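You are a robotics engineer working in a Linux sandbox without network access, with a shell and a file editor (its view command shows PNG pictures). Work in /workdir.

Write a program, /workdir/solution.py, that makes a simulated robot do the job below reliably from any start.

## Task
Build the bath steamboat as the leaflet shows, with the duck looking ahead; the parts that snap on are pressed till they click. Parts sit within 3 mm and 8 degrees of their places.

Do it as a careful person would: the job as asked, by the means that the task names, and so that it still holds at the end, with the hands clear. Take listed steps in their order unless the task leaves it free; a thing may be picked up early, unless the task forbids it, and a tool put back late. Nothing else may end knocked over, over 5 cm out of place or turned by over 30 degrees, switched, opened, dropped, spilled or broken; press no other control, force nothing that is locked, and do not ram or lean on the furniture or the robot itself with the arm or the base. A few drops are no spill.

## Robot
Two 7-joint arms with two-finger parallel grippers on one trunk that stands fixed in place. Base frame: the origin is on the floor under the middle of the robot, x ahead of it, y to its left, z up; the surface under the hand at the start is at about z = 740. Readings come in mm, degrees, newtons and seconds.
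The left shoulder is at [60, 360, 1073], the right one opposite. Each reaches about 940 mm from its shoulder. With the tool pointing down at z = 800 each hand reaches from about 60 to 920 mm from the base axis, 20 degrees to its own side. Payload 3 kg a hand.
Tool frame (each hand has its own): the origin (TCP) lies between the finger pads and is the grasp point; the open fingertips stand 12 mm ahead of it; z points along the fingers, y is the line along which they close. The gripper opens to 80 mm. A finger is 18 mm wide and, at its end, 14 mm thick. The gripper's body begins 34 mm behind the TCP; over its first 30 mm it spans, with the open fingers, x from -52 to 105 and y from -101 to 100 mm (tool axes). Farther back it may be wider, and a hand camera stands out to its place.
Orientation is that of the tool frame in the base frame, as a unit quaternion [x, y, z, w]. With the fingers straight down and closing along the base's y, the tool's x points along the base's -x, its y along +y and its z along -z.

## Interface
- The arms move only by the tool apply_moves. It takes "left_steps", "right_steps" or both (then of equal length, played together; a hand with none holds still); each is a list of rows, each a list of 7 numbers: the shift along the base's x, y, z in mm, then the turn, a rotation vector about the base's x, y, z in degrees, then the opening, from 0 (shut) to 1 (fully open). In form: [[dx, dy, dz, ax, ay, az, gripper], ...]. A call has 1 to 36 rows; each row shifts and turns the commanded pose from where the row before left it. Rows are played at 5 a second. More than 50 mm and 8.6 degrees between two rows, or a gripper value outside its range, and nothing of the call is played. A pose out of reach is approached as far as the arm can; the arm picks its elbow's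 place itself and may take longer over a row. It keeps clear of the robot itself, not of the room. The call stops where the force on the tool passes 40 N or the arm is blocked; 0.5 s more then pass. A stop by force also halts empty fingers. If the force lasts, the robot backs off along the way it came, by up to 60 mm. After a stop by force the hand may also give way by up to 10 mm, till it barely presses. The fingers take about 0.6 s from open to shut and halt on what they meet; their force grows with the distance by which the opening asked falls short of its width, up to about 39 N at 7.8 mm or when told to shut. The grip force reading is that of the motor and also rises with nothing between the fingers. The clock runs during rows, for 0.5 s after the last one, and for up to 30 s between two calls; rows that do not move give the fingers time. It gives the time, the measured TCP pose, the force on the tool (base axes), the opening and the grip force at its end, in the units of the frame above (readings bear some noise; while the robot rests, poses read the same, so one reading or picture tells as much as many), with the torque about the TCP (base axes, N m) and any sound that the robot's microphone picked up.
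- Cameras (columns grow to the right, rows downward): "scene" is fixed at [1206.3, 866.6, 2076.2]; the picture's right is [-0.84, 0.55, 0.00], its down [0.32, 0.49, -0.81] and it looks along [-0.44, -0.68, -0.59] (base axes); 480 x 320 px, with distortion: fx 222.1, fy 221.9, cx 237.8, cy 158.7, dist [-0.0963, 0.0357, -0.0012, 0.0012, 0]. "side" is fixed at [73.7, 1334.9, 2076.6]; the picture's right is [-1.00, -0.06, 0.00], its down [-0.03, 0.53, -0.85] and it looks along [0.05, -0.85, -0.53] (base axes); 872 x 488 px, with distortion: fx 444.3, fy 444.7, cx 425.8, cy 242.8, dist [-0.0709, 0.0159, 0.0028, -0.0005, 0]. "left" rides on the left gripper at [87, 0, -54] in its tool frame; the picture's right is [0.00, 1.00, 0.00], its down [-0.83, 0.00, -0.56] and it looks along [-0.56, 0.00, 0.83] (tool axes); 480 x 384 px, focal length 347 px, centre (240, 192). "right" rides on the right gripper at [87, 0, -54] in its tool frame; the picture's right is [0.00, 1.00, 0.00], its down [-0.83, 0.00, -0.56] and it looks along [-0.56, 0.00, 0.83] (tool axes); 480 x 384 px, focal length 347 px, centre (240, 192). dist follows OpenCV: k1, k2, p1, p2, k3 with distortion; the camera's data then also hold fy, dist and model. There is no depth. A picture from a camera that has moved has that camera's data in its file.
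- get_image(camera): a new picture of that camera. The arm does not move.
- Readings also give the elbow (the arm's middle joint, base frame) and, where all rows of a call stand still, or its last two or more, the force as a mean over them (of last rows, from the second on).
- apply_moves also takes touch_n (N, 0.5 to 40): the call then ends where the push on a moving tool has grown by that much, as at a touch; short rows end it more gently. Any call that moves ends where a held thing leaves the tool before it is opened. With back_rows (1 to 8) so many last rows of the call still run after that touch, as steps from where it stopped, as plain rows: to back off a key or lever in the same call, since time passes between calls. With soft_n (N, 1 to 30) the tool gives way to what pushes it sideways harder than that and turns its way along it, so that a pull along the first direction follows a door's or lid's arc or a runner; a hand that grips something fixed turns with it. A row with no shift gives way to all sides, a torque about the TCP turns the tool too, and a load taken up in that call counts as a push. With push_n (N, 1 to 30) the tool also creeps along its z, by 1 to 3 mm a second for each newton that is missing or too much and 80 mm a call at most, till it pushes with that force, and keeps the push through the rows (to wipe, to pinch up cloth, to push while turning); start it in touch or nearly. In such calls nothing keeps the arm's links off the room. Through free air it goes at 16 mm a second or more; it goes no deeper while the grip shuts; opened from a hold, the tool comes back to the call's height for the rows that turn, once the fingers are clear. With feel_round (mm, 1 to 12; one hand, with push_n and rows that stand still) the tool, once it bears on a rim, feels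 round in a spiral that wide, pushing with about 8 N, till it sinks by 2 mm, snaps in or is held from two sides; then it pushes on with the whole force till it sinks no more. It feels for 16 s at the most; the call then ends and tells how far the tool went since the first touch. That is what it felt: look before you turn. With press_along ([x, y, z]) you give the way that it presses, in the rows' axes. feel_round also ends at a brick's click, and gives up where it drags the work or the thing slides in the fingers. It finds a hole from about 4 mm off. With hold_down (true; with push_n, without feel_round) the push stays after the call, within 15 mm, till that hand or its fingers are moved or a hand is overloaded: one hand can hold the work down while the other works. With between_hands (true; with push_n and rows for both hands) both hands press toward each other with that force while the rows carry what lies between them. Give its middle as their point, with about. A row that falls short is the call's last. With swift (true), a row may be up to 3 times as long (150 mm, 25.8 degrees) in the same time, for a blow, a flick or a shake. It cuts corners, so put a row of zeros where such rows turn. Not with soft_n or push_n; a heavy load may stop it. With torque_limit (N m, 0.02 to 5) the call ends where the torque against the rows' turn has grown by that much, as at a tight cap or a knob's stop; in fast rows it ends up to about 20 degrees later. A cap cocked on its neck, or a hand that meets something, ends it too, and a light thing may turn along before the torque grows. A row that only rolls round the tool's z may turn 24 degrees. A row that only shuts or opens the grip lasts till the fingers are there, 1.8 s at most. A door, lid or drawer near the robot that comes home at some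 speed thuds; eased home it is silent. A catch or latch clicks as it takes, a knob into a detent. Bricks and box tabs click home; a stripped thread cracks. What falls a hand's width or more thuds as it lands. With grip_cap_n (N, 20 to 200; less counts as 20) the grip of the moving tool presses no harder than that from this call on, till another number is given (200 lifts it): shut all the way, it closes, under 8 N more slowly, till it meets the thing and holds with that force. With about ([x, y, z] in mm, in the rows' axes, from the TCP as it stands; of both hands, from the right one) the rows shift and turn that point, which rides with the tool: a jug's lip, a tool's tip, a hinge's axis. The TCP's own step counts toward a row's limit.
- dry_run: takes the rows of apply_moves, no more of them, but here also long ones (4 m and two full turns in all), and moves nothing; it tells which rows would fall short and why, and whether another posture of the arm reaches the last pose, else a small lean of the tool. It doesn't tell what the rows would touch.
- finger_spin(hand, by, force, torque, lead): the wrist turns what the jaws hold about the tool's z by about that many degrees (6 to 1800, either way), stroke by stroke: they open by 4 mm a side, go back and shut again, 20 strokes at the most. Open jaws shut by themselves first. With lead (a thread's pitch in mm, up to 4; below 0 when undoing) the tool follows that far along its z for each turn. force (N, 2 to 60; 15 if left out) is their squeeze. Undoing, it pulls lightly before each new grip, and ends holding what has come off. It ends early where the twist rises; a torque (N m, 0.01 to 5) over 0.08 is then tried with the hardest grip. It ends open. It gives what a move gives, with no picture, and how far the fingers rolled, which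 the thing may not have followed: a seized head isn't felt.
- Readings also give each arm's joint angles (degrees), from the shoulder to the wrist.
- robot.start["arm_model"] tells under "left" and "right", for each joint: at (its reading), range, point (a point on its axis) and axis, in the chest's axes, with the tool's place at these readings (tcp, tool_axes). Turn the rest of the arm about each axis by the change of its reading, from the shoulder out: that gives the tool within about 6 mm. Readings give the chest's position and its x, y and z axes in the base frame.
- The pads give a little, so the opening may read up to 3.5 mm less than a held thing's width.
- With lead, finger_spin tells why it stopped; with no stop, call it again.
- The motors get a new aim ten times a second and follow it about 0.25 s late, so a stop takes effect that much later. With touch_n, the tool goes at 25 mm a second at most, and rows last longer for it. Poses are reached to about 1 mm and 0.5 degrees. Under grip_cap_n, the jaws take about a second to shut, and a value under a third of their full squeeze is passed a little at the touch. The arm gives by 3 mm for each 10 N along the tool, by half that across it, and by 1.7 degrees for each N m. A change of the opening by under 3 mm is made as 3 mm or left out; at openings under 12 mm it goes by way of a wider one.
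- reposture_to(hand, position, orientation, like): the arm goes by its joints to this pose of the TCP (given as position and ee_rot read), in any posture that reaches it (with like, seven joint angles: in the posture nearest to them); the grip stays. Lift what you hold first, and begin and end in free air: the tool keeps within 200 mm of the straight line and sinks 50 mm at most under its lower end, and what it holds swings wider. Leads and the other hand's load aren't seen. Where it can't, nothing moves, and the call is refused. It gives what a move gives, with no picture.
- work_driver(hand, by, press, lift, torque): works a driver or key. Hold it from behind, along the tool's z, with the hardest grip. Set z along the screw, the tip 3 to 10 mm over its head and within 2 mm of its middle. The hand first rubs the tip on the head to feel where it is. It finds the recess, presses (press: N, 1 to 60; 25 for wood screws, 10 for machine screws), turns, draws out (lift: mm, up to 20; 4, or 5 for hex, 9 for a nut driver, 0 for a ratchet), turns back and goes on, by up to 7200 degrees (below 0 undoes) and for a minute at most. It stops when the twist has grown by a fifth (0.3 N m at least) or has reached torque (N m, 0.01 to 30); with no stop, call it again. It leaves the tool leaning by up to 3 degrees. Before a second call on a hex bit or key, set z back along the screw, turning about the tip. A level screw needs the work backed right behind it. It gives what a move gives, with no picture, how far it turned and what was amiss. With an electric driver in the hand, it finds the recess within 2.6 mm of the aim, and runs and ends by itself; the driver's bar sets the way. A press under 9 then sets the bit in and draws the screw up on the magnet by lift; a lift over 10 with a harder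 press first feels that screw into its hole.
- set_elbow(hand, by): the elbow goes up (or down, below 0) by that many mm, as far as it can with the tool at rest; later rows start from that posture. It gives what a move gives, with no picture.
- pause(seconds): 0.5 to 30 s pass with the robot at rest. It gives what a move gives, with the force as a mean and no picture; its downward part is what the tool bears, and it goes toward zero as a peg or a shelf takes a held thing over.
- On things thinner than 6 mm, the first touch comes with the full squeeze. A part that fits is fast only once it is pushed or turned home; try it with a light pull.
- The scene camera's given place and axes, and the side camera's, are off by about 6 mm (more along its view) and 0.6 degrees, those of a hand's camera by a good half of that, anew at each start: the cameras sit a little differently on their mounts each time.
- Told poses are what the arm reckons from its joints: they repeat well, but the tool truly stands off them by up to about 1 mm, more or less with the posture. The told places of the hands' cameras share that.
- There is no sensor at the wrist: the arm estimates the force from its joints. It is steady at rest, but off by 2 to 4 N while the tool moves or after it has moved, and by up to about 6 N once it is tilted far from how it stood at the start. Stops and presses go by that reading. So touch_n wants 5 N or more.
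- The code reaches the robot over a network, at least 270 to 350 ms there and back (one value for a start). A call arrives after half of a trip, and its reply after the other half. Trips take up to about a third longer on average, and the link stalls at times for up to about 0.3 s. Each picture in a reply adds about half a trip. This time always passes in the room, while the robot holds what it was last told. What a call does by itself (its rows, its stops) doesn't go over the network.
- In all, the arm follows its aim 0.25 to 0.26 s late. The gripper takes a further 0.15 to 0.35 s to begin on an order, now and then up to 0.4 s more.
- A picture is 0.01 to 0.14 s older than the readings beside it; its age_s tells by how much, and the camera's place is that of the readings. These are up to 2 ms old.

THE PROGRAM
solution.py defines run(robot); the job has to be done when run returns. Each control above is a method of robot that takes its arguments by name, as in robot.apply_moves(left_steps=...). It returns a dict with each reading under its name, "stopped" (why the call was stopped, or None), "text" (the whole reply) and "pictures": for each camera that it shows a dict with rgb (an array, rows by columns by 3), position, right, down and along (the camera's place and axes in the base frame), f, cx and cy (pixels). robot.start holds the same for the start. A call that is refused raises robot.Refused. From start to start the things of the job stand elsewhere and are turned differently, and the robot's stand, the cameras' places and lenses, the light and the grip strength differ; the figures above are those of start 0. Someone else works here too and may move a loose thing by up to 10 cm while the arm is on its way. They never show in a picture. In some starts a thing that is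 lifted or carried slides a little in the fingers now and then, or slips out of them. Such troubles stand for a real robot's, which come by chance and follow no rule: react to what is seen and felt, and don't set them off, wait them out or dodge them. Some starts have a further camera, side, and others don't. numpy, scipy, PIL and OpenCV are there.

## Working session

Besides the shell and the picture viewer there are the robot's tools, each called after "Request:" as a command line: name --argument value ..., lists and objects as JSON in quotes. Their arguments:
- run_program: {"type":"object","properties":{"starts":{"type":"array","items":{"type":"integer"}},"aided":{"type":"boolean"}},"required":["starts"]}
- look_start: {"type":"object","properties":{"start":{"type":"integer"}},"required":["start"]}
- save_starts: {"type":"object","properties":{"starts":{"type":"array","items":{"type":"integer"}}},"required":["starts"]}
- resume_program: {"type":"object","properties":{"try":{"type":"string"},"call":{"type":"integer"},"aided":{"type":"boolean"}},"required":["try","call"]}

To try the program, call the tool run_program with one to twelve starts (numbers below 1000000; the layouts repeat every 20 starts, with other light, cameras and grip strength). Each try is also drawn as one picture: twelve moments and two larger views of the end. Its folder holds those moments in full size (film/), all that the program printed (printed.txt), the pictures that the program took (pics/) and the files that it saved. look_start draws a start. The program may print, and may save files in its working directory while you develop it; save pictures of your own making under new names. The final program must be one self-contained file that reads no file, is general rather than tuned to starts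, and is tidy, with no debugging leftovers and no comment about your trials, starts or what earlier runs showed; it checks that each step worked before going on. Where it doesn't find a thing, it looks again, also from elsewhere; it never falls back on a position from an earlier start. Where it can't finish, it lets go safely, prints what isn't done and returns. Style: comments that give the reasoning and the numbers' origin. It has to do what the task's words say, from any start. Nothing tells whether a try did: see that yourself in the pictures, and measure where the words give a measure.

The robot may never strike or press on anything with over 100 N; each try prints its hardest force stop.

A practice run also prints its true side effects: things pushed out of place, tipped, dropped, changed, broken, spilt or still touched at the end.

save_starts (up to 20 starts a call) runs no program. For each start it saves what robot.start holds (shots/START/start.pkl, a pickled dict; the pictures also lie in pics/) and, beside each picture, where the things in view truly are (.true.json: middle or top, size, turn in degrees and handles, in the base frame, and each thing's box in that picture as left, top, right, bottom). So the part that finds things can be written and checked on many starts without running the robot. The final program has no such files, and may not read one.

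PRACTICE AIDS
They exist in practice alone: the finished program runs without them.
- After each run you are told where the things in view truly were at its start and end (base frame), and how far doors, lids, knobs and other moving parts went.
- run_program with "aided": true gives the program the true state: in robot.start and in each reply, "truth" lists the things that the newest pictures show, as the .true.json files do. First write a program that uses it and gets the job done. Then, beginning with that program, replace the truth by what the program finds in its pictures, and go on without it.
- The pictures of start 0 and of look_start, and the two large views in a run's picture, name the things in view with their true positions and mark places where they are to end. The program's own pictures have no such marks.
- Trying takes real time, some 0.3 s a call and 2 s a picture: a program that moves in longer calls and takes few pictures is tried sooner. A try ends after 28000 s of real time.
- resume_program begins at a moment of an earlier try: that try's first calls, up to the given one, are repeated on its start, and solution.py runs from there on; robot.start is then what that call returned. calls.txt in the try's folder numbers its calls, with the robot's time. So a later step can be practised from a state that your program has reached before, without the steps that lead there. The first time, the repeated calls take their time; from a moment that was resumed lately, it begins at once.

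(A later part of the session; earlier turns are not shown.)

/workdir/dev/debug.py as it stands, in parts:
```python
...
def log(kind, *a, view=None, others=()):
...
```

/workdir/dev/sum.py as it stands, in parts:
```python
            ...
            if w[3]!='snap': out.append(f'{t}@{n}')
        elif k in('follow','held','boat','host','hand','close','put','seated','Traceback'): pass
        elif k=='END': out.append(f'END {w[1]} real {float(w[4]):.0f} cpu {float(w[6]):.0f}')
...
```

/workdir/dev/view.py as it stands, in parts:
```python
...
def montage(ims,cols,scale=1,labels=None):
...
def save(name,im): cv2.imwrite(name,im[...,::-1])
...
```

```bash
cd /workdir; python dev/sum.py 018 2>&1 | cut -c1-2500 | head -40; ls runs/018_start5 runs/018_start4; tail -5 runs/018_start4/log.txt | cut -c1-200; tail -5 runs/018_start7/log.txt | cut -c1-200; tail -3 runs/018_start4/printed.txt; free -m
```

```text
start2: <59 found ring [679.5 -245.4 744.2] [-0. 0. 1.] 8> <59 state 0> | hull@59 <77 state 0> | motor@77 l-table6.1w38 <79 tray 0 [0.2 0.6 0. 0. -0. 0.1] [53.8]> <79 tray 1 [0. 0. 0. 0. 0. 0.] [0.]> <97 tray 0 [2.1 1.1 -0. -0. -0. -0.1] [59.4]> <97 tray 1 [0. 0. 0. 0. 0. 0.] [0.]> <99 tray 0 [-0.3 -0.8 0. 0. 0. 0. ] [60.5]> <99 tray 1 [0. 0. 0. 0. 0. 0.] [0.]> <120 state 1> | ballast@120 <122 tray 0 [-2.1 0. -0. -0. 0. 0. ] [25.2]> <122 tray 1 [0. 0. 0. 0. 0. 0.] [0.]> l-table6.3w20 <138 tray 0 [0.7 0.3 -0. -0. -0. 0.1] [58.1]> <138 tray 1 [0. 0. 0. 0. 0. 0.] [0.]> <141 tray 0 [-1.2 -0.7 -0. -0. 0. -0.1] [63.6]> <141 tray 1 [0. 0. 0. 0. 0. 0.] [0.]> <165 state 2> | wheel@165 <167 tray 0 [-0.9 -1.2 -0. -0. 0. -0.1] [58.5]> <167 tray 1 [0. 0. 0. 0. 0. 0.] [0.]> <194 state 3> | deck@194 <196 tray 0 [-0.3 2.2 -0. 0. -0. 0.2] [62.8]> <196 tray 1 [0. 0. 0. 0. 0. 0.] [0.]>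 <223 state 4> | ring@223 r-home3.7w37 <226 tray 0 [0. 0. 0. 0. 0. 0.] [0.]> <226 tray 1 [-2. 1.1 0. -0. -0. -0. ] [57.3]> <251 state 5> | duck@251 r-table11.2w41 <253 tray 0 [0. 0. 0. 0. 0. 0.] [0.]> <253 tray 1 [-0.1 -1.2 0. -0. -0. 0. ] [54.7]> <272 tray 0 [0. 0. 0. 0. 0. 0.] [0.]> <272 tray 1 [1.2 0. -0. -0. -0. 0.2] [50.9]> r-hand5.9w36 <274 tray 0 [0. 0. 0. 0. 0. 0.] [0.]> <274 tray 1 [-0.1 0.1 0. -0. 0. -0.2] [52.1]> <281 TROUBLE the fingers have closed to 30 mm, not on> <288 tray 0 [0. 0. 0. 0. 0. 0.] [0.]> <288 tray 1 [1.5 2.3 -0. 0. -0. 0.5] [65.6]> <295 TROUBLE the fingers have closed to 30 mm, not on> <302 tray 0 [0. 0. 0. 0. 0. 0.] [0.]> <302 tray 1 [-2.2 0.1 0. -0. 0. -0.2] [66.6]> <302 found duck [689.3 -251.3 760.5] [-0.2 1. -0.2] 1> <304 tray 0 [0. 0. 0. 0. 0. 0.] [0.]> <304 tray 1 [-1.4 -0.3 0. -0. 0. -0. ] [52.4]> peck peck peck peck peck peck <368 TROUBLE the duck does not go in> <380 tray 0 [0.6 -0.7 -0. -0. -0. -0.1] [48.6]> <380 tray 1 [0. 0. 0. 0. 0. 0.] [0.]> <386 tray 0 [-0.3 -1.3 0. -0. -0. 0.1] [51.]> <386 tray 1 [0. 0. 0. 0. 0. 0.] [0.]> <407 state 6> | winder@407 l-hand8.4w14tw13 <409 tray 0 [-1. 1.4 -0. 0. 0. -0. ] [48.8]> <409 tray 1 [0. 0. 0. 0. 0. 0.] [0.]> <448 state 7> | cabin@448 <451 tray 0 [0.1 -0.7 -0. -0. 0. 0.1] [48.1]> <451 tray 1 [0. 0. 0. 0. 0. 0.] [0.]> <475 state 8> | stack@475 r-table7.3w18 <478 tray 0 [0. 0. 0. 0. 0. 0.] [0.]> <478 tray 1 [1.7 0. 0. 0. -0. -0.1] [0.9]> <494 tray 0 [0. 0. 0. 0. 0. 0.] [0.]> <494 tray 1 [1.4 0.7 -0. -0. -0. 0.5] [42.9]> <496 tray 0 [0. 0. 0. 0. 0. 0.] [0.]> <496 tray 1 [-1.3 -1.1 -0. 0. -0. -0.4] [56.7]> <498 tray 
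start3: <28 state 0> | hull@28 <47 state 0> | motor@47 <49 tray 0 [1.5 1. -0. 0. -0. -0.3] [56.5]> <49 tray 1 [0. 0. 0. 0. 0. 0.] [0.]> <72 state 1> | ballast@72 <74 tray 0 [-0.2 -1.7 -0. -0. -0. 0.1] [52.2]> <74 tray 1 [0. 0. 0. 0. 0. 0.] [0.]> touch@79 <79 TROUBLE the fingers meet something on their way> <86 tray 0 [-1. -0.2 0. -0. 0. 0.1] [67.7]> <86 tray 1 [0. 0. 0. 0. 0. 0.] [0.]> <86 found ballast [663.5 397.7 744.2] [0. 0. 1.] 1> <88 tray 0 [0.5 -0.1 -0. 0. -0. 0. ] [59.8]> <88 tray 1 [0. 0. 0. 0. 0. 0.] [0.]> <109 state 2> | wheel@109 <111 tray 0 [-2.8 0.2 -0. -0. 0. -0.2] [57.3]> <111 tray 1 [0. 0. 0. 0. 0. 0.] [0.]> <132 state 3> | deck@132 <134 tray 0 [2.1 0.4 -0. 0. -0. 0.2] [63.6]> <134 tray 1 [0. 0. 0. 0. 0. 0.] [0.]> <159 state 4> | ring@159 <162 tray 0 [0. 0. 0. 0. 0. 0.] [0.]> <162 tray 1 [-1. 0.5 -0. 0. 0. 0.1] [54.8]> <186 state 5> | duck@186 r-hand6.8w36 <188 tray 0 [0. 0. 0. 0. 0. 0.] [0.]> <188 tray 1 [0.8 -0. -0. -0. 0. -0.2] [53.6]> <231 state 6> | winder@231 l-table11.6w34 <233 tray 0 [0.2 1.6 -0. 0. 0. 0.1] [51.2]> <233 tray 1 [0. 0. 0. 0. 0. 0.] [0.]> <253 tray 0 [5. -2.9 -0. -0. -0. -0.7] [54.1]> <253 tray 1 [0. 0. 0. 0. 0. 0.] [0.]> l-hand5.0w14 <256 tray 0 [0.7 0.1 -0. 0. -0. -0.2] [49.7]> <256 tray 1 [0. 0. 0. 0. 0. 0.] [0.]> peck peck peck <313 state 7> | cabin@313 <316 tray 0 [-0.1 2.7 -0. 0. 0. 0.7] [46.7]> <316 tray 1 [0. 0. 0. 0. 0. 0.] [0.]> <326 SLID [-0.1 -0.2 4.1 0.3 -0.3 0.3]> <342 state 8> | stack@342 r-table8.9w44 <345 tray 0 [0. 0. 0. 0. 0. 0.] [0.]> <345 tray 1 [-0.2 0.1 -0. -0. 0. 0.2] [42.7]> <361 tray 0 [0. 0. 0. 0. 0. 0.] [0.]> <361 tray 1 [0.5 -0.6 -0. -0. 0. -0.2] [54.]> r-hand3.4w17 <363 tray 0 [0. 0. 0. 0. 0. 0.] [0.]> <363 tray 1 [-0.1 -1.4 -0. 0. -0. -0. ] [52.8]> <402 state 9> r-hand6.9w17 <405 tray 0 [0. 0. 0. 0. 0.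 0.] [0.]> <405 tray 1 [0.5 0.3 -0. 0. 0. 0. ] [59.9]> <447 state 10> | wheelho@447 <450 tray 0 [0. 0. 0. 0. 0. 0.] [0.]> <450 tray 1 [0.3 1.6 0. 0. 0. 0.4] [43.9]> peck peck <484 state 11> | roof@484 <486 tray 0 [0. 0. 0. 0. 0. 0.] [0.]> <486 tray 1 [0.1 0. -0. -0. -0. -0.2] [31.8]> <510 state 12> | mast@510 r-table10.2w13 <512 tray 0 [0. 0. 0. 0. 0. 0.] [0.]> <512 tray 1 [0.3 -0.2 -0. 0. 0. -0.1] [58.5]> <514 tray 0 [0. 0. 0. 0. 0. 0.] [0.]> <514 tray 1 [0.1 0.1 -0. 0. 0. -0. ] [56.5]> <531 tray 0 [0. 0. 0. 0. 0. 0.] [0.]> <531 tray 1 [-0.2 -0.1 0. 0. -0. -0.1] [37.2]> r-hand3.4w13 <533 tray 0 [0. 0. 0. 0. 0. 0.] [0.]> <533 tray 1 [0.1 0.1 -0. 0. 0. 0.1] [50.4]> <555 TROUBLE the fingers 
start4: <28 state 0> | hull@28 <50 state 0> | motor@50 <53 tray 0 [-1. 1.6 -0. 0. 0. 0.4] [51.6]> <53 tray 1 [0. 0. 0. 0. 0. 0.] [0.]> <76 state 1> | ballast@76 l-table7.5w50 <78 tray 0 [1.1 -1.2 -0. -0. -0. -0.3] [57.3]> <78 tray 1 [0. 0. 0. 0. 0. 0.] [0.]> <86 SLID [2.8 -0.3 0.2 -1.1 0.1 2.3]> <93 tray 0 [0.2 1.2 -0. -0. -0. -0.1] [59.6]> <93 tray 1 [0. 0. 0. 0. 0. 0.] [0.]> <95 tray 0 [0. -0.2 0. 0. 0. 0.2] [55.3]> <95 tray 1 [0. 0. 0. 0. 0. 0.] [0.]> l-table6.5w20 <113 tray 0 [-0. -0. 0. 0. 0. -0.] [53.9]> <113 tray 1 [0. 0. 0. 0. 0. 0.] [0.]> <115 tray 0 [-0. 0.1 0. 0. 0. -0. ] [55.5]> <115 tray 1 [0. 0. 0. 0. 0. 0.] [0.]> l-table6.5w20 <133 tray 0 [-0.1 0. 0. 0. 0. 0. ] [56.6]> <133 tray 1 [0. 0. 0. 0. 0. 0.] [0.]> <135 tray 0 [-0. -0. 0. 0. 0. -0.] [56.7]> <135 tray 1 [0. 0. 0. 0. 0. 0.] [0.]> l-table6.5w20 <153 tray 0 [-0.4 0.1 0. 0. 0. 0.1] [57.4]> <153 tray 1 [0. 0. 0. 0. 0. 0.] [0.]> <155 tray 0 [-0. 0.2 0. 0. 0. -0.1] [55.2]> <155 tray 1 [0. 0. 0. 0. 0. 0.] [0.]> l-table6.5w20 <171 tray 0 [-0.7 -1.2 -0. -0. -0. -0. ] [62.1]> <171 tray 1 [0. 0. 0. 0. 0. 0.] [0.]> <174 tray 0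 [0.6 1. -0. -0. -0. 0. ] [60.2]> <174 tray 1 [0. 0. 0. 0. 0. 0.] [0.]> <192 state 2> | wheel@192 <194 tray 0 [-0.5 -1.2 0. -0. -0. 0. ] [66.6]> <194 tray 1 [0. 0. 0. 0. 0. 0.] [0.]> <218 state 3> | deck@218 <220 tray 0 [-0.2 0.3 -0. 0. 0. -0.1] [59.1]> <220 tray 1 [0. 0. 0. 0. 0. 0.] [0.]> <247 state 4> | ring@247 r-home3.7w37 <250 tray 0 [0. 0. 0. 0. 0. 0.] [0.]> <250 tray 1 [-2.6 -1. -0. -0. -0. 0.2] [71.6]> NONE <261 TROUBLE the ring is held awkwardly> <273 tray 0 [0. 0. 0. 0. 0. 0.] [0.]> <273 tray 1 [0.1 1. -0. 0. 0. -0.2] [53.5]> NONE <277 tray 0 [0. 0. 0. 0. 0. 0.] [0.]> <277 tray 1 [-1.2 0.8 -0.1 0. -0. 1.1] [40.]>
start5: <28 state 0> | hull@28 <47 state 0> | motor@47 <50 tray 0 [-0.2 0.4 -0. 0. 0. 0.3] [54.6]> <50 tray 1 [0. 0. 0. 0. 0. 0.] [0.]> <70 state 1> | ballast@70 l-table7.3w50 <72 tray 0 [0.4 -1.3 -0. -0. 0. -0.3] [58.2]> <72 tray 1 [0. 0. 0. 0. 0. 0.] [0.]> <89 tray 0 [0. 0.3 -0. -0. -0. 0.1] [65.]> <89 tray 1 [0. 0. 0. 0. 0. 0.] [0.]> <91 tray 0 [0. 0. 0. 0. 0. 0.] [0.]> <91 tray 1 [0. 0. 0. 0. 0. 0.] [0.]> l-table6.3w20 <110 tray 0 [0. 0. 0. 0. 0. 0.] [0.]> <110 tray 1 [0. 0. 0. 0. 0. 0.] [0.]> <113 tray 0 [1.7 1. -0. 0. 0. 0.2] [59.5]> <113 tray 1 [0. 0. 0. 0. 0. 0.] [0.]> <135 state 2> | wheel@135 <137 tray 0 [-1.4 -0.7 0. -0. 0. -0.3] [67.6]> <137 tray 1 [0. 0. 0. 0. 0. 0.] [0.]> <161 state 3> | deck@161 <163 tray 0 [0.4 0.5 -0. 0. 0. 0.1] [62.]> <163 tray 1 [0. 0. 0. 0. 0. 0.] [0.]> peck peck peck peck peck peck <210 TROUBLE the deck does not go in> <214 SLID [-0.4 0.2 6. -0.1 -0.7 -0.1]> <219 tray 0 [-0.1 -1.2 0. -0. 0. 0. ] [54.6]> <219 tray 1 [0. 0. 0. 0. 0. 0.] [0.]> <225 tray 0 [0.4 -0.1 0. -0. 0. 0. ] [57.1]> <225 tray 1 [0. 0. 0. 0. 0. 0.] [0.]> <252 state 4> | ring@252 r-home3.7w37 <255 tray 0 [0. 0. 0. 0. 0. 0.] [0.]> <255 tray 1 [-2.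 1.8 -0. 0. -0. 0.1] [54.]> <280 state 5> | duck@280 r-hand5.9w36 <282 tray 0 [0. 0. 0. 0. 0. 0.] [0.]> <282 tray 1 [1.1 -2.1 -0. 0. -0. 0.2] [51.9]> <284 tray 0 [0. 0. 0. 0. 0. 0.] [0.]> <284 tray 1 [-0.3 0.6 -0. 0. -0. -0.1] [56.8]> <321 state 6> | winder@321 <323 tray 0 [-0.4 1.8 -0. 0. 0. 0.1] [51.2]> <323 tray 1 [0. 0. 0. 0. 0. 0.] [0.]> <348 state 7> | cabin@348 l-table8.0w70 <350 tray 0 [2.6 0. 0. 0. -0. -0.1] [0.]> <350 tray 1 [0. 0. 0. 0. 0. 0.] [0.]> <368 tray 0 [0.7 -0.5 -0. 0. -0. -0.2] [59.9]> <368 tray 1 [0. 0. 0. 0. 0. 0.] [0.]> <371 tray 0 [-0.5 -0.4 0. 0. 0. -0.2] [55.5]> <371 tray 1 [0. 0. 0. 0. 0. 0.] [0.]> <378 STOP stopped in row 8 (left hand): the held thing left the tool; the commanded pose is now> <378 TROUBLE stopped in row 8 (left hand): the held t> <385 found cabin [667.1 235.8 744.4] [0. 0. 1.] 1> <387 tray 0 [-0.2 -0.2 -0. 0. 0. -0. ] [56.7]> <387 tray 1 [0. 0. 0. 0. 0. 0.] [0.]> <414 state 8>
start6: <29 state 0> | hull@29 <48 state 0> | motor@48 l-home3.5w32 <50 tray 0 [0.7 0.6 -0. 0. -0. 0.1] [54.1]> <50 tray 1 [0. 0. 0. 0. 0. 0.] [0.]> <76 state 1> | ballast@76 <79 tray 0 [-0.5 -0.6 -0. -0. -0. 0.2] [19.3]> <79 tray 1 [0. 0. 0. 0. 0. 0.] [0.]> l-table6.3w20 <96 tray 0 [-0. -1.2 -0. -0. -0. -0. ] [66.5]> <96 tray 1 [0. 0. 0. 0. 0. 0.] [0.]> <98 tray 0 [0. 0.1 -0. -0. -0. -0.1] [66.5]> <98 tray 1 [0. 0. 0. 0. 0. 0.] [0.]> <118 state 2> | wheel@118 <120 tray 0 [-0.3 0.5 -0. -0. 0. -0.2] [52.3]> <120 tray 1 [0. 0. 0. 0. 0. 0.] [0.]> <142 state 3> | deck@142 <144 tray 0 [0.2 0.3 -0. 0. 0. 0.2] [59.7]> <144 tray 1 [0. 0. 0. 0. 0. 0.] [0.]> <163 state 4> | ring@163 <166 tray 0 [0. 0. 0. 0. 0. 0.] [0.]> <166 tray 1 [-1.8 -0.1 0. -0. -0. 0. ] [55.9]> <194 state 5> | duck@194 r-table11.1w41 <196 tray 0 [0. 0. 0. 0. 0. 0.] [0.]> <196 tray 1 [1.1 -0.6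 0. -0. 0. 0. ] [52.1]> <198 tray 0 [0. 0. 0. 0. 0. 0.] [0.]> <198 tray 1 [0.4 0.1 0. -0. -0. -0. ] [52.4]> <218 tray 0 [0. 0. 0. 0. 0. 0.] [0.]> <218 tray 1 [-0. 1. -0. 0. -0. 0.2] [64.9]> r-hand5.5w36 <220 tray 0 [0. 0. 0. 0. 0. 0.] [0.]> <220 tray 1 [-0. 0.3 -0. 0. -0. -0. ] [70.2]> <259 state 6> | winder@259 l-hand7.0w34 <261 tray 0 [-0.7 0.7 -0. 0. -0. 0.2] [50.7]> <261 tray 1 [0.6 1.6 -0. -0. 0. 0.4] [61.7]> <263 tray 0 [-0.5 -0.1 -0. 0. -0. 0.3] [51.5]> <263 tray 1 [0. 0. 0. 0. 0. 0.] [0.]> <293 SLID [3.1 0.1 -0.6 -0.1 2.1 -0.6]> peck peck peck peck peck peck <337 state 7> | cabin@337 <340 tray 0 [1.1 -0.8 0. 0. -0. -0.3] [43.3]> <340 tray 1 [0. 0. 0. 0. 0. 0.] [0.]> <368 state 8> | stack@368 r-table9.4w44 <371 tray 0 [0. 0. 0. 0. 0. 0.] [0.]> <371 tray 1 [0.6 0.4 0. 0. -0. -0. ] [11.5]> <388 tray 0 [-0. -0.2 -0. 0. 0. -0. ] [73.]> <388 tray 1 [-2.7 -4.9 -0. 0. -0. -0.2] [63.9]> r-hand3.4w17 <390 tray 0 [0. 0. 0. 0. 0. 0.] [0.]> <390 tray 1 [-0. 1.9 0. -0. 0. -0.4] [56.7]> <432 state 9> r-table7.0w18 <435 tray 0 [0. 0. 0. 0. 0. 0.] [0.]> <435 tray 1 [1.2 0. 0. 0. -0. -0.2] [22.5]> <453 tray 0 [0. 0. 0. 0. 0. 0.] [0.]> <453 tray 1 [-0.3 1.5 0. -0. -0. 0.2] [65.5]> <455 tray 0 [0. 0. 0. 0. 0. 0.] [0.]> <455 tray 1 [0.9 -1.5 0. -0. 0. 0.1] [52.5]> <479 state 10> | wheelho@479 <481 tray 0 [0. 0. 0. 0. 0. 0.] [0.]> <481 tray 1 [0.6 1.1 0. 0. -0. 0. ] [56.]> <493 SLID [0. -0. 2.8 0. -0.1 -0.2]> <510 state 11> | roof@510 <512 tray 0 [0. 0. 0. 0. 0. 0.] [0.]> <512 tray 1 [1.2 -0.7 -0. 0. -0. -0.2] [57.5]> <542 state 12> | mast@542 NONE <544 tray 0 [0. 0. 0. 0. 0. 0.] [0.]> <544 tray 1 [-1.3 1.1 -0. 0. 0. -0.
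start7: <27 state 0> | hull@27 <47 state 0> | motor@47 <51 tray 0 [0.2 1.4 0. -0. 0. 0. ] [48.6]> <51 tray 1 [0. 0. 0. 0. 0. 0.] [0.]> <72 state 1> | ballast@72 <74 tray 0 [-1.1 0.5 -0. 0. -0. -0. ] [62.1]> <74 tray 1 [0. 0. 0. 0. 0. 0.] [0.]> l-table6.3w20 <90 tray 0 [0.1 1. -0. -0. -0. -0.1] [61.4]> <90 tray 1 [0. 0. 0. 0. 0. 0.] [0.]> <92 tray 0 [-0.2 -0.2 -0. -0. 0. -0.1] [61.5]> <92 tray 1 [0. 0. 0. 0. 0. 0.] [0.]> <119 state 2> | wheel@119 <121 tray 0 [1.2 -1.9 -0. -0. 0. -0. ] [51.3]> <121 tray 1 [0. 0. 0. 0. 0. 0.] [0.]> <148 state 3> | deck@148 <150 tray 0 [0.5 1.7 -0. 0. -0. 0.1] [60.3]> <150 tray 1 [0. 0. 0. 0. 0. 0.] [0.]> <178 state 4> | ring@178 <180 tray 0 [0. 0. 0. 0. 0. 0.] [0.]> <180 tray 1 [-1.7 0.8 0. 0. -0. 0.3] [52.1]> <202 state 5> | duck@202 r-hand6.9w36 <205 tray 0 [0. 0. 0. 0. 0. 0.] [0.]> <205 tray 1 [1. -0.4 0. 0. -0. 0. ] [51.6]> <248 state 6> | winder@248 l-hand5.1w14 <250 tray 0 [-1.2 0.2 -0. 0. 0. 0.2] [50.7]> <250 tray 1 [0. 0. 0. 0. 0. 0.] [0.]> <289 state 7> | cabin@289 <292 tray 0 [1.5 -0.3 -0. 0. 0. -0.2] [62.4]> <292 tray 1 [0. 0. 0. 0. 0. 0.] [0.]> peck peck <322 state 8> | stack@322 r-table9.4w44 <325 tray 0 [0. 0. 0. 0. 0. 0.] [0.]> <325 tray 1 [0. 2. -0. 0. 0. -0.3] [43.9]> <344 tray 0 [0. 0. 0. 0. 0. 0.] [0.]> <344 tray 1 [0.4 -1.5 -0. 0. 0. -0.1] [64.1]> r-hand3.4w17 <346 tray 0 [0. 0. 0. 0. 0. 0.] [0.]> <346 tray 1 [0.8 0.9 -0. -0. -0. 0. ] [49.9]>
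start8: <28 state 0> | hull@28 <47 state 0> | motor@47 <50 tray 0 [0.3 -0.8 -0. 0. -0. -0.1] [53.9]> <50 tray 1 [0. 0. 0. 0. 0. 0.] [0.]> <70 state 1> | ballast@70 l-home3.1w20 <72 tray 0 [-1.8 0.1 -0. 0. -0. 0.2] [57.7]> <72 tray 1 [0. 0. 0. 0. 0. 0.] [0.]> <98 state 2> | wheel@98 <100 tray 0 [-0.5 -0.6 -0. -0. 0. -0.4] [49.5]> <100 tray 1 [0. 0. 0. 0. 0. 0.] [0.]> <126 state 3> | deck@126 <128 tray 0 [2. -0.3 -0. 0. -0. 0.3] [59.]> <128 tray 1 [0. 0. 0. 0. 0. 0.] [0.]> <140 STOP stopped in row 8 (left hand): the held thing left the tool; the commanded pose is now> <140 TROUBLE the deck has slipped out of the fingers> <147 found deck [624.5 191.9 746.4] [-0. -0.1 1. ] 1> <149 tray 0 [0.5 0.6 -0. 0. -0. -0.2] [53.6]> <149 tray 1 [0. 0. 0. 0. 0. 0.] [0.]> <158 STOP stopped in row 7 (left hand): the held thing left the tool; the commanded pose is now> <158 TROUBLE stopped in row 7 (left hand): the held t> <165 found deck [625.5 192.2 745.3] [0. -0. 1.] 1> <167 tray 0 [-0. -0.2 -0. 0. -0. 0. ] [53.4]> <167 tray 1 [0. 0. 0. 0. 0. 0.] [0.]> <178 SLID [-0.3 -0.1 5.8 0.3 -0.9 0.2]> <189 state 4> | ring@189 r-home4.5w37 <192 tray 0 [0. 0. 0. 0. 0. 0.] [0.]> <192 tray 1 [-1.5 -1.1 0. -0. -0. -0.4] [33.5]> <217 state 5> | duck@217 r-hand6.9w36 <219 tray 0 [0. 0. 0. 0. 0. 0.] [0.]> <219 tray 1 [0.7 0.7 0. -0. -0. 0.1] [42.9]> <232 SLID [-1.8 -0.6 2.8 -2.1 0.3 1.2]> <264 state 6> | winder@264 l-hand7.5w34 <266 tray 0 [-0.5 -0.1 0. 0. -0. 0.2] [60.6]> <266 tray 1 [0. 0. 0. 0. 0. 0.] [0.]> peck <313 state 7> | cabin@313 <316 tray 0 [-0.3 1.6 -0. 0. 0. 0.1] [43.4]> <316 tray 1 [0. 0. 0. 0. 0. 0.] [0.]> <339 state 8> | stack@339 r-table13.1w17tw13 <342 tray 0 [0. 0. 0. 0. 0. 0.] [0.]> <342 tray 1 [0. 0.1 -0. -0. 0. 0.1] [27.9]> <354 SLID [0.5 -0.2 0.9 0.7 -9.9 1.3]> <362 tray 0 [0. 0. 0.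 0. 0. 0.] [0.]> <362 tray 1 [0.4 -0.7 -0. -0. 0. 0.2] [61.6]> r-hand3.4w17 <364 tray 0 [0. 0. 0. 0. 0. 0.] [0.]> <364 tray 1 [0. 1.4 -0. -0. -0. -0.4] [53.5]> <404 state 9> r-hand6.0w17 <407 tray 0 [0. 0. 0. 0. 0. 0.] [0.]> <407 tray 1 [0.2 0.7 -0. -0. 0. 0.6] [35.8]> <447 state 10> | wheelho@447 <450 tray 0 [0. 0. 0. 0. 0. 0.] [0.]> <450 tray 1 [-0.5 -1.2 -0. -0. -0. -0.2] [56.]> <471 state 11> | roof@471 <473 tray 0 [0. 0. 0. 0. 0. 0.] [0.]> <473 tray 1 [-0.1 1. 0. -0. -0. -0.3] [41.3]> heard snap, pop@491 <494 state 12> | mast@494 r-hand12.8w13tw40 <496 tray 0 [0. 0. 0. 0. 0. 0.] [0.]> <496 tray 1 [-0.8 0.3 -0. -0. 0. 0.4] [53.4]> <503 STOP stopped in row 1 (right hand): the force on t
start9: <29 state 0> | hull@29 <50 state 0> | motor@50 <53 tray 0 [1.2 2. -0. 0. -0. 0.1] [52.1]> <53 tray 1 [0. 0. 0. 0. 0. 0.] [0.]> <72 state 1> | ballast@72 l-table7.3w50 <74 tray 0 [-2.2 -1.4 -0. -0. 0. 0. ] [53.8]> <74 tray 1 [0. 0. 0. 0. 0. 0.] [0.]> <92 tray 0 [1.3 1. -0. -0. -0. -0.2] [61.8]> <92 tray 1 [0. 0. 0. 0. 0. 0.] [0.]> <94 tray 0 [0. 0.3 0. 0. 0. 0.2] [58.2]> <94 tray 1 [0. 0. 0. 0. 0. 0.] [0.]> l-table6.3w20 <113 tray 0 [-0. 0.4 0. 0. 0. -0. ] [60.3]> <113 tray 1 [0. 0. 0. 0. 0. 0.] [0.]> <115 tray 0 [0.2 -0.2 0. 0. 0. 0. ] [59.7]> <115 tray 1 [0. 0. 0. 0. 0. 0.] [0.]> <132 state 2> | wheel@132 <134 tray 0 [-1.2 -0.8 -0. 0. -0. 0.1] [62.8]> <134 tray 1 [0. 0. 0. 0. 0. 0.] [0.]> <163 state 3> | deck@163 <165 tray 0 [0.4 -0.3 -0. -0. 0. -0.2] [54.6]> <165 tray 1 [0. 0. 0. 0. 0. 0.] [0.]> <183 state 4> | ring@183 r-home3.7w37 <186 tray 0 [0. 0. 0. 0. 0. 0.] [0.]> <186 tray 1 [-0.9 -0.7 -0. -0. -0. 0.3] [39.3]> <186 found ring [703. -292.4 745. ] [-0. 0. 1.] 1> <188 tray 0 [0. 0. 0. 0. 0. 0.] [0.]> <188 tray 1 [0.8 1.3 0. -0. -0. -0.3] [45.8]> <213 state 5> | duck@213 r-hand7.8w36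 <215 tray 0 [0. 0. 0. 0. 0. 0.] [0.]> <215 tray 1 [-0. -0.3 -0. 0. 0. -0.1] [48.3]> <217 tray 0 [0. 0. 0. 0. 0. 0.] [0.]> <217 tray 1 [-0.3 0. 0. 0. -0. 0.1] [44.7]> r-table10.0w36 <235 tray 0 [0. 0. 0. 0. 0. 0.] [0.]> <235 tray 1 [0.2 -1.7 0. -0. 0. 0.3] [55.7]> r-hand5.8w36 <237 tray 0 [0. 0. 0. 0. 0. 0.] [0.]> <237 tray 1 [-0. 1.3 0. -0. -0. -0.1] [66.2]> <273 state 6> | winder@273 <275 tray 0 [1.6 0.7 -0. 0. -0. -0. ] [46.1]> <275 tray 1 [0. 0. 0. 0. 0. 0.] [0.]> <299 state 7> | cabin@299 <301 tray 0 [-1.9 -1.4 -0. -0. 0. -0.1] [53.2]> <301 tray 1 [0. 0. 0. 0. 0. 0.] [0.]> <324 state 8> | stack@324 r-hand7.2w17 <327 tray 0 [0. 0. 0. 0. 0. 0.] [0.]> <327 tray 1 [0.4 -0.5 -0. -0. 0. 0.8] [33.3]> <366 state 9> r-table9.3w44 <369 tray 0 [0. 0. 0. 0. 0. 0.] [0.]> <369 tray 1 [-1.9 -0.1 -0. 0. 0. -0.8] [59.9]> <386 tray 0 [0. 0. 0. 0. 0. 0.] [0.]> <386 tray 1 [-0. -0.1 -0. 0. -0. -0.1] [67.1]> r-hand3.4w17 <388 tray 0 [0. 0. 0. 0. 0. 0.] [0.]> <388 tray 1 [0. -0.2 -0. 0. -0. 0.1] [66.4]> <431 state 10> | wheelho@431 <434 tray 0 [0. 0. 0. 0. 0. 0.] [0.]> <434 tray 1 [0.1 -0.7 0. -0. -0. -0. ] [52.8]> <455 state 11> | roof@455 <457 tray 0 [0. 0. 0. 0. 0. 0.] [0.]> <457 tray 1 [1.8 1.3 0. 0. -0. -0.6] [41.6]> <477 state 12> | mast@477 r-hand7.6w6 <479 tray 0 [0. 0. 0. 0. 0. 0.] [0.]> <479 tray 1 [-1.6 -0.2 -0. 0. -0. 0.3] [39.3]> NONE <481 tray 0 [0. 0. 0. 0. 0. 0.] [0
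start10: <29 state 0> | hull@29 r-home4.5w3 <42 STOP stopped in row 7 (right hand): the held thing left the tool; the commanded pose is no> <42 TROUBLE the hull has slipped out of the fingers> <45 found hull [747.4 -30.7 740.3] [0. 0. 1.] 1> <68 state 0> | motor@68 <71 tray 0 [0.5 0.9 -0. 0. 0. 0. ] [54.2]> <71 tray 1 [0. 0. 0. 0. 0. 0.] [0.]> <96 state 1> | ballast@96 l-table7.3w50 <98 tray 0 [-0.5 -0.8 -0. -0. 0. -0.1] [55.4]> <98 tray 1 [0. 0. 0. 0. 0. 0.] [0.]> <115 tray 0 [0.1 0.4 -0. -0. -0. -0. ] [64.8]> <115 tray 1 [0. 0. 0. 0. 0. 0.] [0.]> <117 tray 0 [-0.3 1.2 -0. -0. 0. -0.1] [56.9]> <117 tray 1 [0. 0. 0. 0. 0. 0.] [0.]> <137 state 2> | wheel@137 <139 tray 0 [0.7 -3.4 -0. -0. 0. -0.1] [51.6]> <139 tray 1 [0. 0. 0. 0. 0. 0.] [0.]> <163 state 3> | deck@163 <165 tray 0 [0.5 2.1 -0. 0. -0. 0.2] [62.6]> <165 tray 1 [0. 0. 0. 0. 0. 0.] [0.]> <187 state 4> | ring@187 <190 tray 0 [0. 0. 0. 0. 0. 0.] [0.]> <190 tray 1 [-0.4 -1. -0. 0. -0. -0.1] [55.9]> <215 TROUBLE the ring does not sit right> <222 tray 0 [0. 0. 0. 0. 0. 0.] [0.]> <222 tray 1 [-0. 1.1 0. 0. -0. 0.1] [71.5]> <248 state 5> | duck@248 r-hand7.2w36 <250 tray 0 [0. 0. 0. 0. 0. 0.] [0.]> <250 tray 1 [2.3 0.5 0. -0. -0. -0.3] [50.2]> <292 state 6> | winder@292 l-hand6.1w14 <294 tray 0 [0.2 -0.4 -0. -0. -0. -0.3] [50.2]> <294 tray 1 [0. 0. 0. 0. 0. 0.] [0.]> <330 state 7> | cabin@330 l-home3.3w46 <333 tray 0 [-0.4 1.2 -0. 0. 0. 0.3] [55.2]> <333 tray 1 [0. 0. 0. 0. 0. 0.] [0.]> <335 tray 0 [-0.2 0.3 -0. 0. 0. 0.1] [55.6]> <335 tray 1 [0. 0. 0. 0. 0. 0.] [0.]> <356 state 8> | stack@356 r-table14.7w18tw25 <359 tray 0 [0. 0. 0. 0. 0. 0.] [0.]> <359 tray 1 [-0.7 -0.2 -0. 0. 0. -0.1] [34.6]> <368 SLID [-2.8 -0.1 3.3 -0.1 2.4 -0.1]> <375 tray 0 [0. 0. 0. 0. 0. 0.] [0.]> <375 tray 1 [0.5 -0.4 -0. 0. 0. 0.2] [64.3]> <378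 tray 0 [0. 0. 0. 0. 0. 0.] [0.]> <378 tray 1 [0. -1.5 -0. 0. -0. -0. ] [60.5]> heard snap, pop@402 <405 state 9>
start11: <29 state 0> | hull@29 <53 state 0> | motor@53 <56 tray 0 [-0.5 1.3 -0. 0. 0. 0.3] [49.7]> <56 tray 1 [0. 0. 0. 0. 0. 0.] [0.]> <83 state 1> | ballast@83 l-table7.3w50 <85 tray 0 [0.3 -1. -0. -0. 0. -0.5] [58.4]> <85 tray 1 [0. 0. 0. 0. 0. 0.] [0.]> <102 tray 0 [-0. 0.9 -0. -0. -0. 0.3] [59.9]> <102 tray 1 [0. 0. 0. 0. 0. 0.] [0.]> <104 tray 0 [0. 0. 0. 0. 0. 0.] [0.]> <104 tray 1 [0. 0. 0. 0. 0. 0.] [0.]> l-table6.3w20 <120 tray 0 [-0. 0.3 -0. -0. -0. -0. ] [64.7]> <120 tray 1 [0. 0. 0. 0. 0. 0.] [0.]> <122 tray 0 [-0. 0.4 -0. -0. -0. 0. ] [66.8]> <122 tray 1 [0. 0. 0. 0. 0. 0.] [0.]> <143 state 2> | wheel@143 <145 tray 0 [-0.2 -2.3 -0. -0. 0. -0.5] [52.4]> <145 tray 1 [0. 0. 0. 0. 0. 0.] [0.]> <169 state 3> | deck@169 <171 tray 0 [0.8 2.3 -0. 0. -0. 0.5] [60.5]> <171 tray 1 [0. 0. 0. 0. 0. 0.] [0.]> <189 state 4> | ring@189 r-home3.7w37 <192 tray 0 [0. 0. 0. 0. 0. 0.] [0.]> <192 tray 1 [-0.8 0.3 -0. -0. -0. 0. ] [62.1]> <211 state 5> | duck@211 r-table8.0w36 <213 tray 0 [0. 0. 0. 0. 0. 0.] [0.]> <213 tray 1 [1.1 -1.7 0. 0. 0. 0. ] [53.6]> <225 STOP stopped in row 6 (right hand): the held thing left the tool; the commanded pose is no> <225 TROUBLE the duck has slipped out of the fingers> <230 found duck [604.1 -421.1 757.7] [-0.4 0.9 0. ] 1> <232 tray 0 [0. 0. 0. 0. 0. 0.] [0.]> <232 tray 1 [0.3 1.4 -0. 0. -0. 0.3] [56.8]> r-table14.0w41 <234 tray 0 [0. 0. 0. 0. 0. 0.] [0.]> <234 tray 1 [-1.6 0.4 -0. 0. 0. -0.3] [60.1]> <252 tray 0 [0. 0. 0. 0. 0. 0.] [0.]> <252 tray 1 [1.4 0.3 -0. -0. 0. -0.4] [53.]> r-hand5.7w36 <254 tray 0 [0. 0. 0. 0. 0. 0.] [0.]> <254 tray 1 [-0.5 -1.4 0. 0. -0. 0.3] [44.6]> <292 state 6> | winder@292 <294 tray 0 [0.4 -1.3 0. 0.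 -0. -0.2] [51.2]> <294 tray 1 [0. 0. 0. 0. 0. 0.] [0.]> <323 state 7> | cabin@323 <325 tray 0 [-0.6 -0.5 -0. -0. 0. 0.2] [65.]> <325 tray 1 [0. 0. 0. 0. 0. 0.] [0.]> <347 state 8> | stack@347 r-hand9.6w17tw25 <350 tray 0 [0. 0. 0. 0. 0. 0.] [0.]> <350 tray 1 [0. -0.3 -0. -0. 0. 0.1] [48.1]> <393 state 9> r-hand5.9w17 <396 tray 0 [0. 0. 0. 0. 0. 0.] [0.]> <396 tray 1 [0.4 0.7 -0. -0. 0. 0.1] [50.7]> <403 STOP stopped in row 7 (right hand): the held thing left the tool; the commanded pose is no> <403 TROUBLE the stack has slipped out of the fingers> <408 found stack [811.7 -225.1 753.5] [0. 1. -0.] 1> <411 tray 0 [0. 0. 0. 0. 0. 0.] [0.]> <411 tray 1 [0.5 0.3 -0. -0. 0. 0.1] [51.2]> <452 state 10> | wheelho@452 <456 tray 0 [0. 0. 0. 0. 0. 0.] [0.]> <456 tray 1 [-0.7 0.8 0. -0. 0. -0.2] [49.]> <478 stat
runs/018_start4:
calls.txt
film
film.png
log.txt
pics
printed.txt
solution.py
states.pkl
table.pkl

runs/018_start5:
log.txt
pics
printed.txt
solution.py
states.pkl
table.pkl
275  575s boat boat r [ 1.9  1.5  0.1  0.2  0.5 -0.5] e [64] m0 | err [-1.   1.5  0.1] yaw 0 tilt 1/0
275  575s plan ring NONE [ 708.4 -392.   746.3] [ 0. -0.  1.]
277  583s tray 0 [0. 0. 0. 0. 0. 0.] [0.]
277  583s tray 1 [-1.2  0.8 -0.1  0.  -0.   1.1] [40.]
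277  583s follow ring r [ 0.1 -0.5  0.5  0.2 -0.1  0.2] e [71 72] m88 | err [-0.5  1.6  2.7] yaw -90 tilt 0/0
356  835s held stack r [ 0.1  0.  -0.1  0.   0.1 -0. ] e [67] m0 | err [ 0.9 -0.7  0.3] yaw -49 tilt 60/59
359  845s hand stack l [-0.7 -0.3  0.4  0.2  0.8  1.2] e [67 69] m0 | err [ 0.  -1.   0.7] yaw -49 tilt 60/59
362  850s hand stack l [-0.9 -0.3  0.2  0.3  1.1  0.6] e [66 69] m0 | err [-0.2 -0.9  0.5] yaw -49 tilt 60/59
364  854s approach [-0.1 -0.1 -0.2  0.   0.1 -0.2] 
365  856s close 17.8 17.6
Mishap: the ring is held awkwardly.
               total        used        free      shared  buff/cache   available
Mem:            3984         277        3777          13         107        3706
Swap:              0           0           0
```

```bash
cd /workdir; sed -i "s/elif k in('follow','held',/elif k in('tray','state','follow','held',/" dev/sum.py; cat > dev/lg.py <<'E'
import sys,re
# python dev/lg.py RUN START FROM TO [skip kinds]
r,s,a,b=sys.argv[1:5]; skip=set(sys.argv[5:])|{'tray','state'}; last=None
for l in open(f'runs/{r}_start{s}/log.txt'):
    w=l.split()
    if len(w)>2 and w[0].isdigit() and int(a)<=int(w[0])<=int(b) and w[2] not in skip:
        if w[2]=='held' and last==(w[0],'held') and 'multi' not in skip: continue
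        last=(w[0],w[2]); print(w[0],re.sub(r'\s+',' ',' '.join(w[2:])).replace('[ ','[').replace('-0. ','0 ').replace('. ',' ').replace(' m0 |','')[:150])
E
for s in 2 3 6 8 9 11; do echo "== $s"; grep -E "peck mast|press mast|seated mast" runs/018_start$s/log.txt | head -5 | cut -c1-160; done
```

```text
== 2
669 1635s peck mast (0, 0) [ 0.1  0.   4.  -0.   0.2  0.1] [ 0.2  0.1 -0.3] []
670 1638s press mast 26 [ 1.5 -0.2  3.7 -0.1 -0.   0.1] [0.1 0.6 2.7] []
671 1641s press mast 36 [ 3.5 -1.   3.4 -0.4 -0.5  0.1] [-1.3  0.9  5.2] []
674 1646s seated mast l [ 0.4  0.5  3.2 -0.8 -0.  -0.4] e [67] m0 | err [-0.2  1.  -0.3] yaw -0 tilt 0/0
745 1822s peck mast (0, 0) [-0.5 -0.1  4.2  0.2  0.2  0.3] [ 0.2 -0.6  1.2] []
== 3
613 1526s peck mast (0, 0) [-0.1 -0.4  4.  -0.  -0.2  0.1] [1.3 1.2 0.9] []
614 1529s press mast 26 [ 0.6 -1.1  3.6 -0.  -0.2  0.1] [0.7 0.3 2.4] []
615 1532s press mast 36 [ 2.2 -1.8  0.5 -0.5 -0.4  0.2] [-1.6  1.4  4.1] []
618 1538s seated mast l [ 0.4  1.   2.7 -2.2 -0.2 -1.4] e [71] m0 | err [ 0.5 -0.6 -1. ] yaw 0 tilt 2/2
686 1709s peck mast (0, 0) [-0.   0.1  3.5  0.2  0.1 -0.2] [-0.5 -1.4 -2. ] []
== 6
611 1514s peck mast (0, 0) [ 0.7  0.3  4.4 -0.1  0.1  0.1] [-3.1  0.8  1.2] []
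612 1517s press mast 26 [ 1.5 -0.7  3.4 -0.1 -0.   0.1] [-1.4  0.4 -0.8] ['pop']
613 1521s press mast 36 [ 3.7 -1.2 -1.8 -0.7 -0.4 -0.1] [-3.4  1.6  2.1] ['pop', 'snap']
616 1526s seated mast l [  1.5   0.6   3.   -4.2  -2.1 -15.4] e [52] m0 | err [ 2.8 -0.6  0.3] yaw -19 tilt 4/4
== 8
539 1300s peck mast (0, 0) [ 0.6 -1.2  2.7  0.1 -0.   0.3] [-1.7  0.3  5.2] []
540 1303s press mast 26 [ 2.4 -3.1  2.9 -0.1 -0.3  0.3] [-1.   1.6  2.4] []
541 1307s press mast 36 [ 4.  -4.8  2.8 -0.5 -0.6  0.3] [-1.4  2.6  3.4] []
544 1312s seated mast l [  0.4   2.9   4.3  -4.1  -3.5 -11.3] e [68] m0 | err [1.5 0.1 0.6] yaw -0 tilt 6/5
546 1319s seated mast l [  0.4   2.4   3.4  -3.8  -3.6 -11.5] e [68 61] m0 | err [ 1.6 -0.4 -0.3] yaw -1 tilt 5/5
== 9
532 1392s peck mast (0, 0) [-0.1 -0.4  3.9  0.1  0.2 -0.2] [ 0.7 -0.1  1.4] []
533 1394s press mast 26 [ 1.2 -0.6  3.6  0.1  0.2 -0.2] [-1.1 -1.1  3.3] []
534 1398s press mast 36 [ 1.4 -2.  -2.  -0.4  0.1 -0.1] [-0.2 -0.5  2.9] []
537 1403s seated mast l [  1.4   1.2   1.3  -3.8  -2.3 -12. ] e [53] m0 | err [ 4.4 -1.1 -1.9] yaw -23 tilt 4/5
539 1410s seated mast l [-0.9  2.2  2.1 -4.6 -2.   1.7] e [56 54] m0 | err [ 2.1 -0.1 -1.1] yaw -9 tilt 5/5
== 11
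572 1428s peck mast (0, 0) [0.1 0.  3.8 0.2 0.1 0.2] [ 0.1 -0.1  1. ] []
573 1431s press mast 26 [ 0.9 -0.9  3.7  0.2  0.2  0.2] [ 0.8 -0.9  1.4] []
574 1436s press mast 36 [ 2.8 -3.  -1.3 -0.5 -0.3  0.2] [-0.6  0.   3.2] []
577 1440s seated mast l [-2.2  1.3  2.6 -3.  -2.9  7.2] e [67] m0 | err [ 1.1  0.3 -0.7] yaw 0 tilt 4/4
579 1448s seated mast l [-2.2  1.5  2.8 -3.1 -2.9  7. ] e [68 68] m0 | err [ 1.1  0.4 -0.4] yaw -0 tilt 4/4
```

View /workdir/runs/018_start6/film.png

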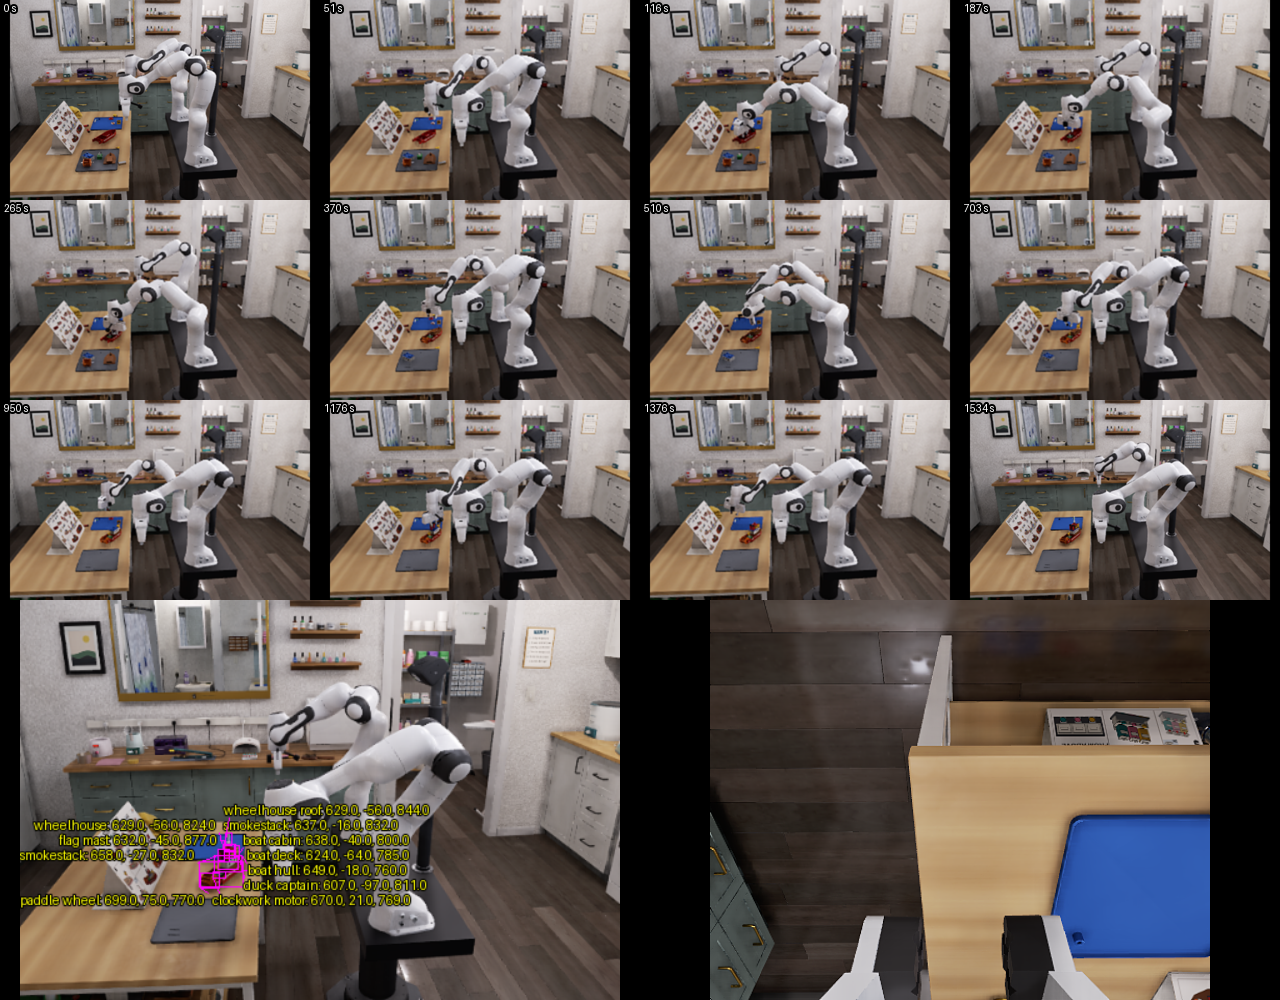

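```bash
cd /workdir; python - <<'E'
import cv2,sys,numpy as np
sys.path.insert(0,'dev'); from view import *
ims=[cv2.imread(f'runs/003_start0/pics/{n:03d}_right.png')[...,::-1].copy() for n in (6,8,10,13,15,17,20,22)]
save('tmp/v.png',montage(ims,4,1,[6,8,10,13,15,17,20,22]))
E
```

```text
(no output)
```

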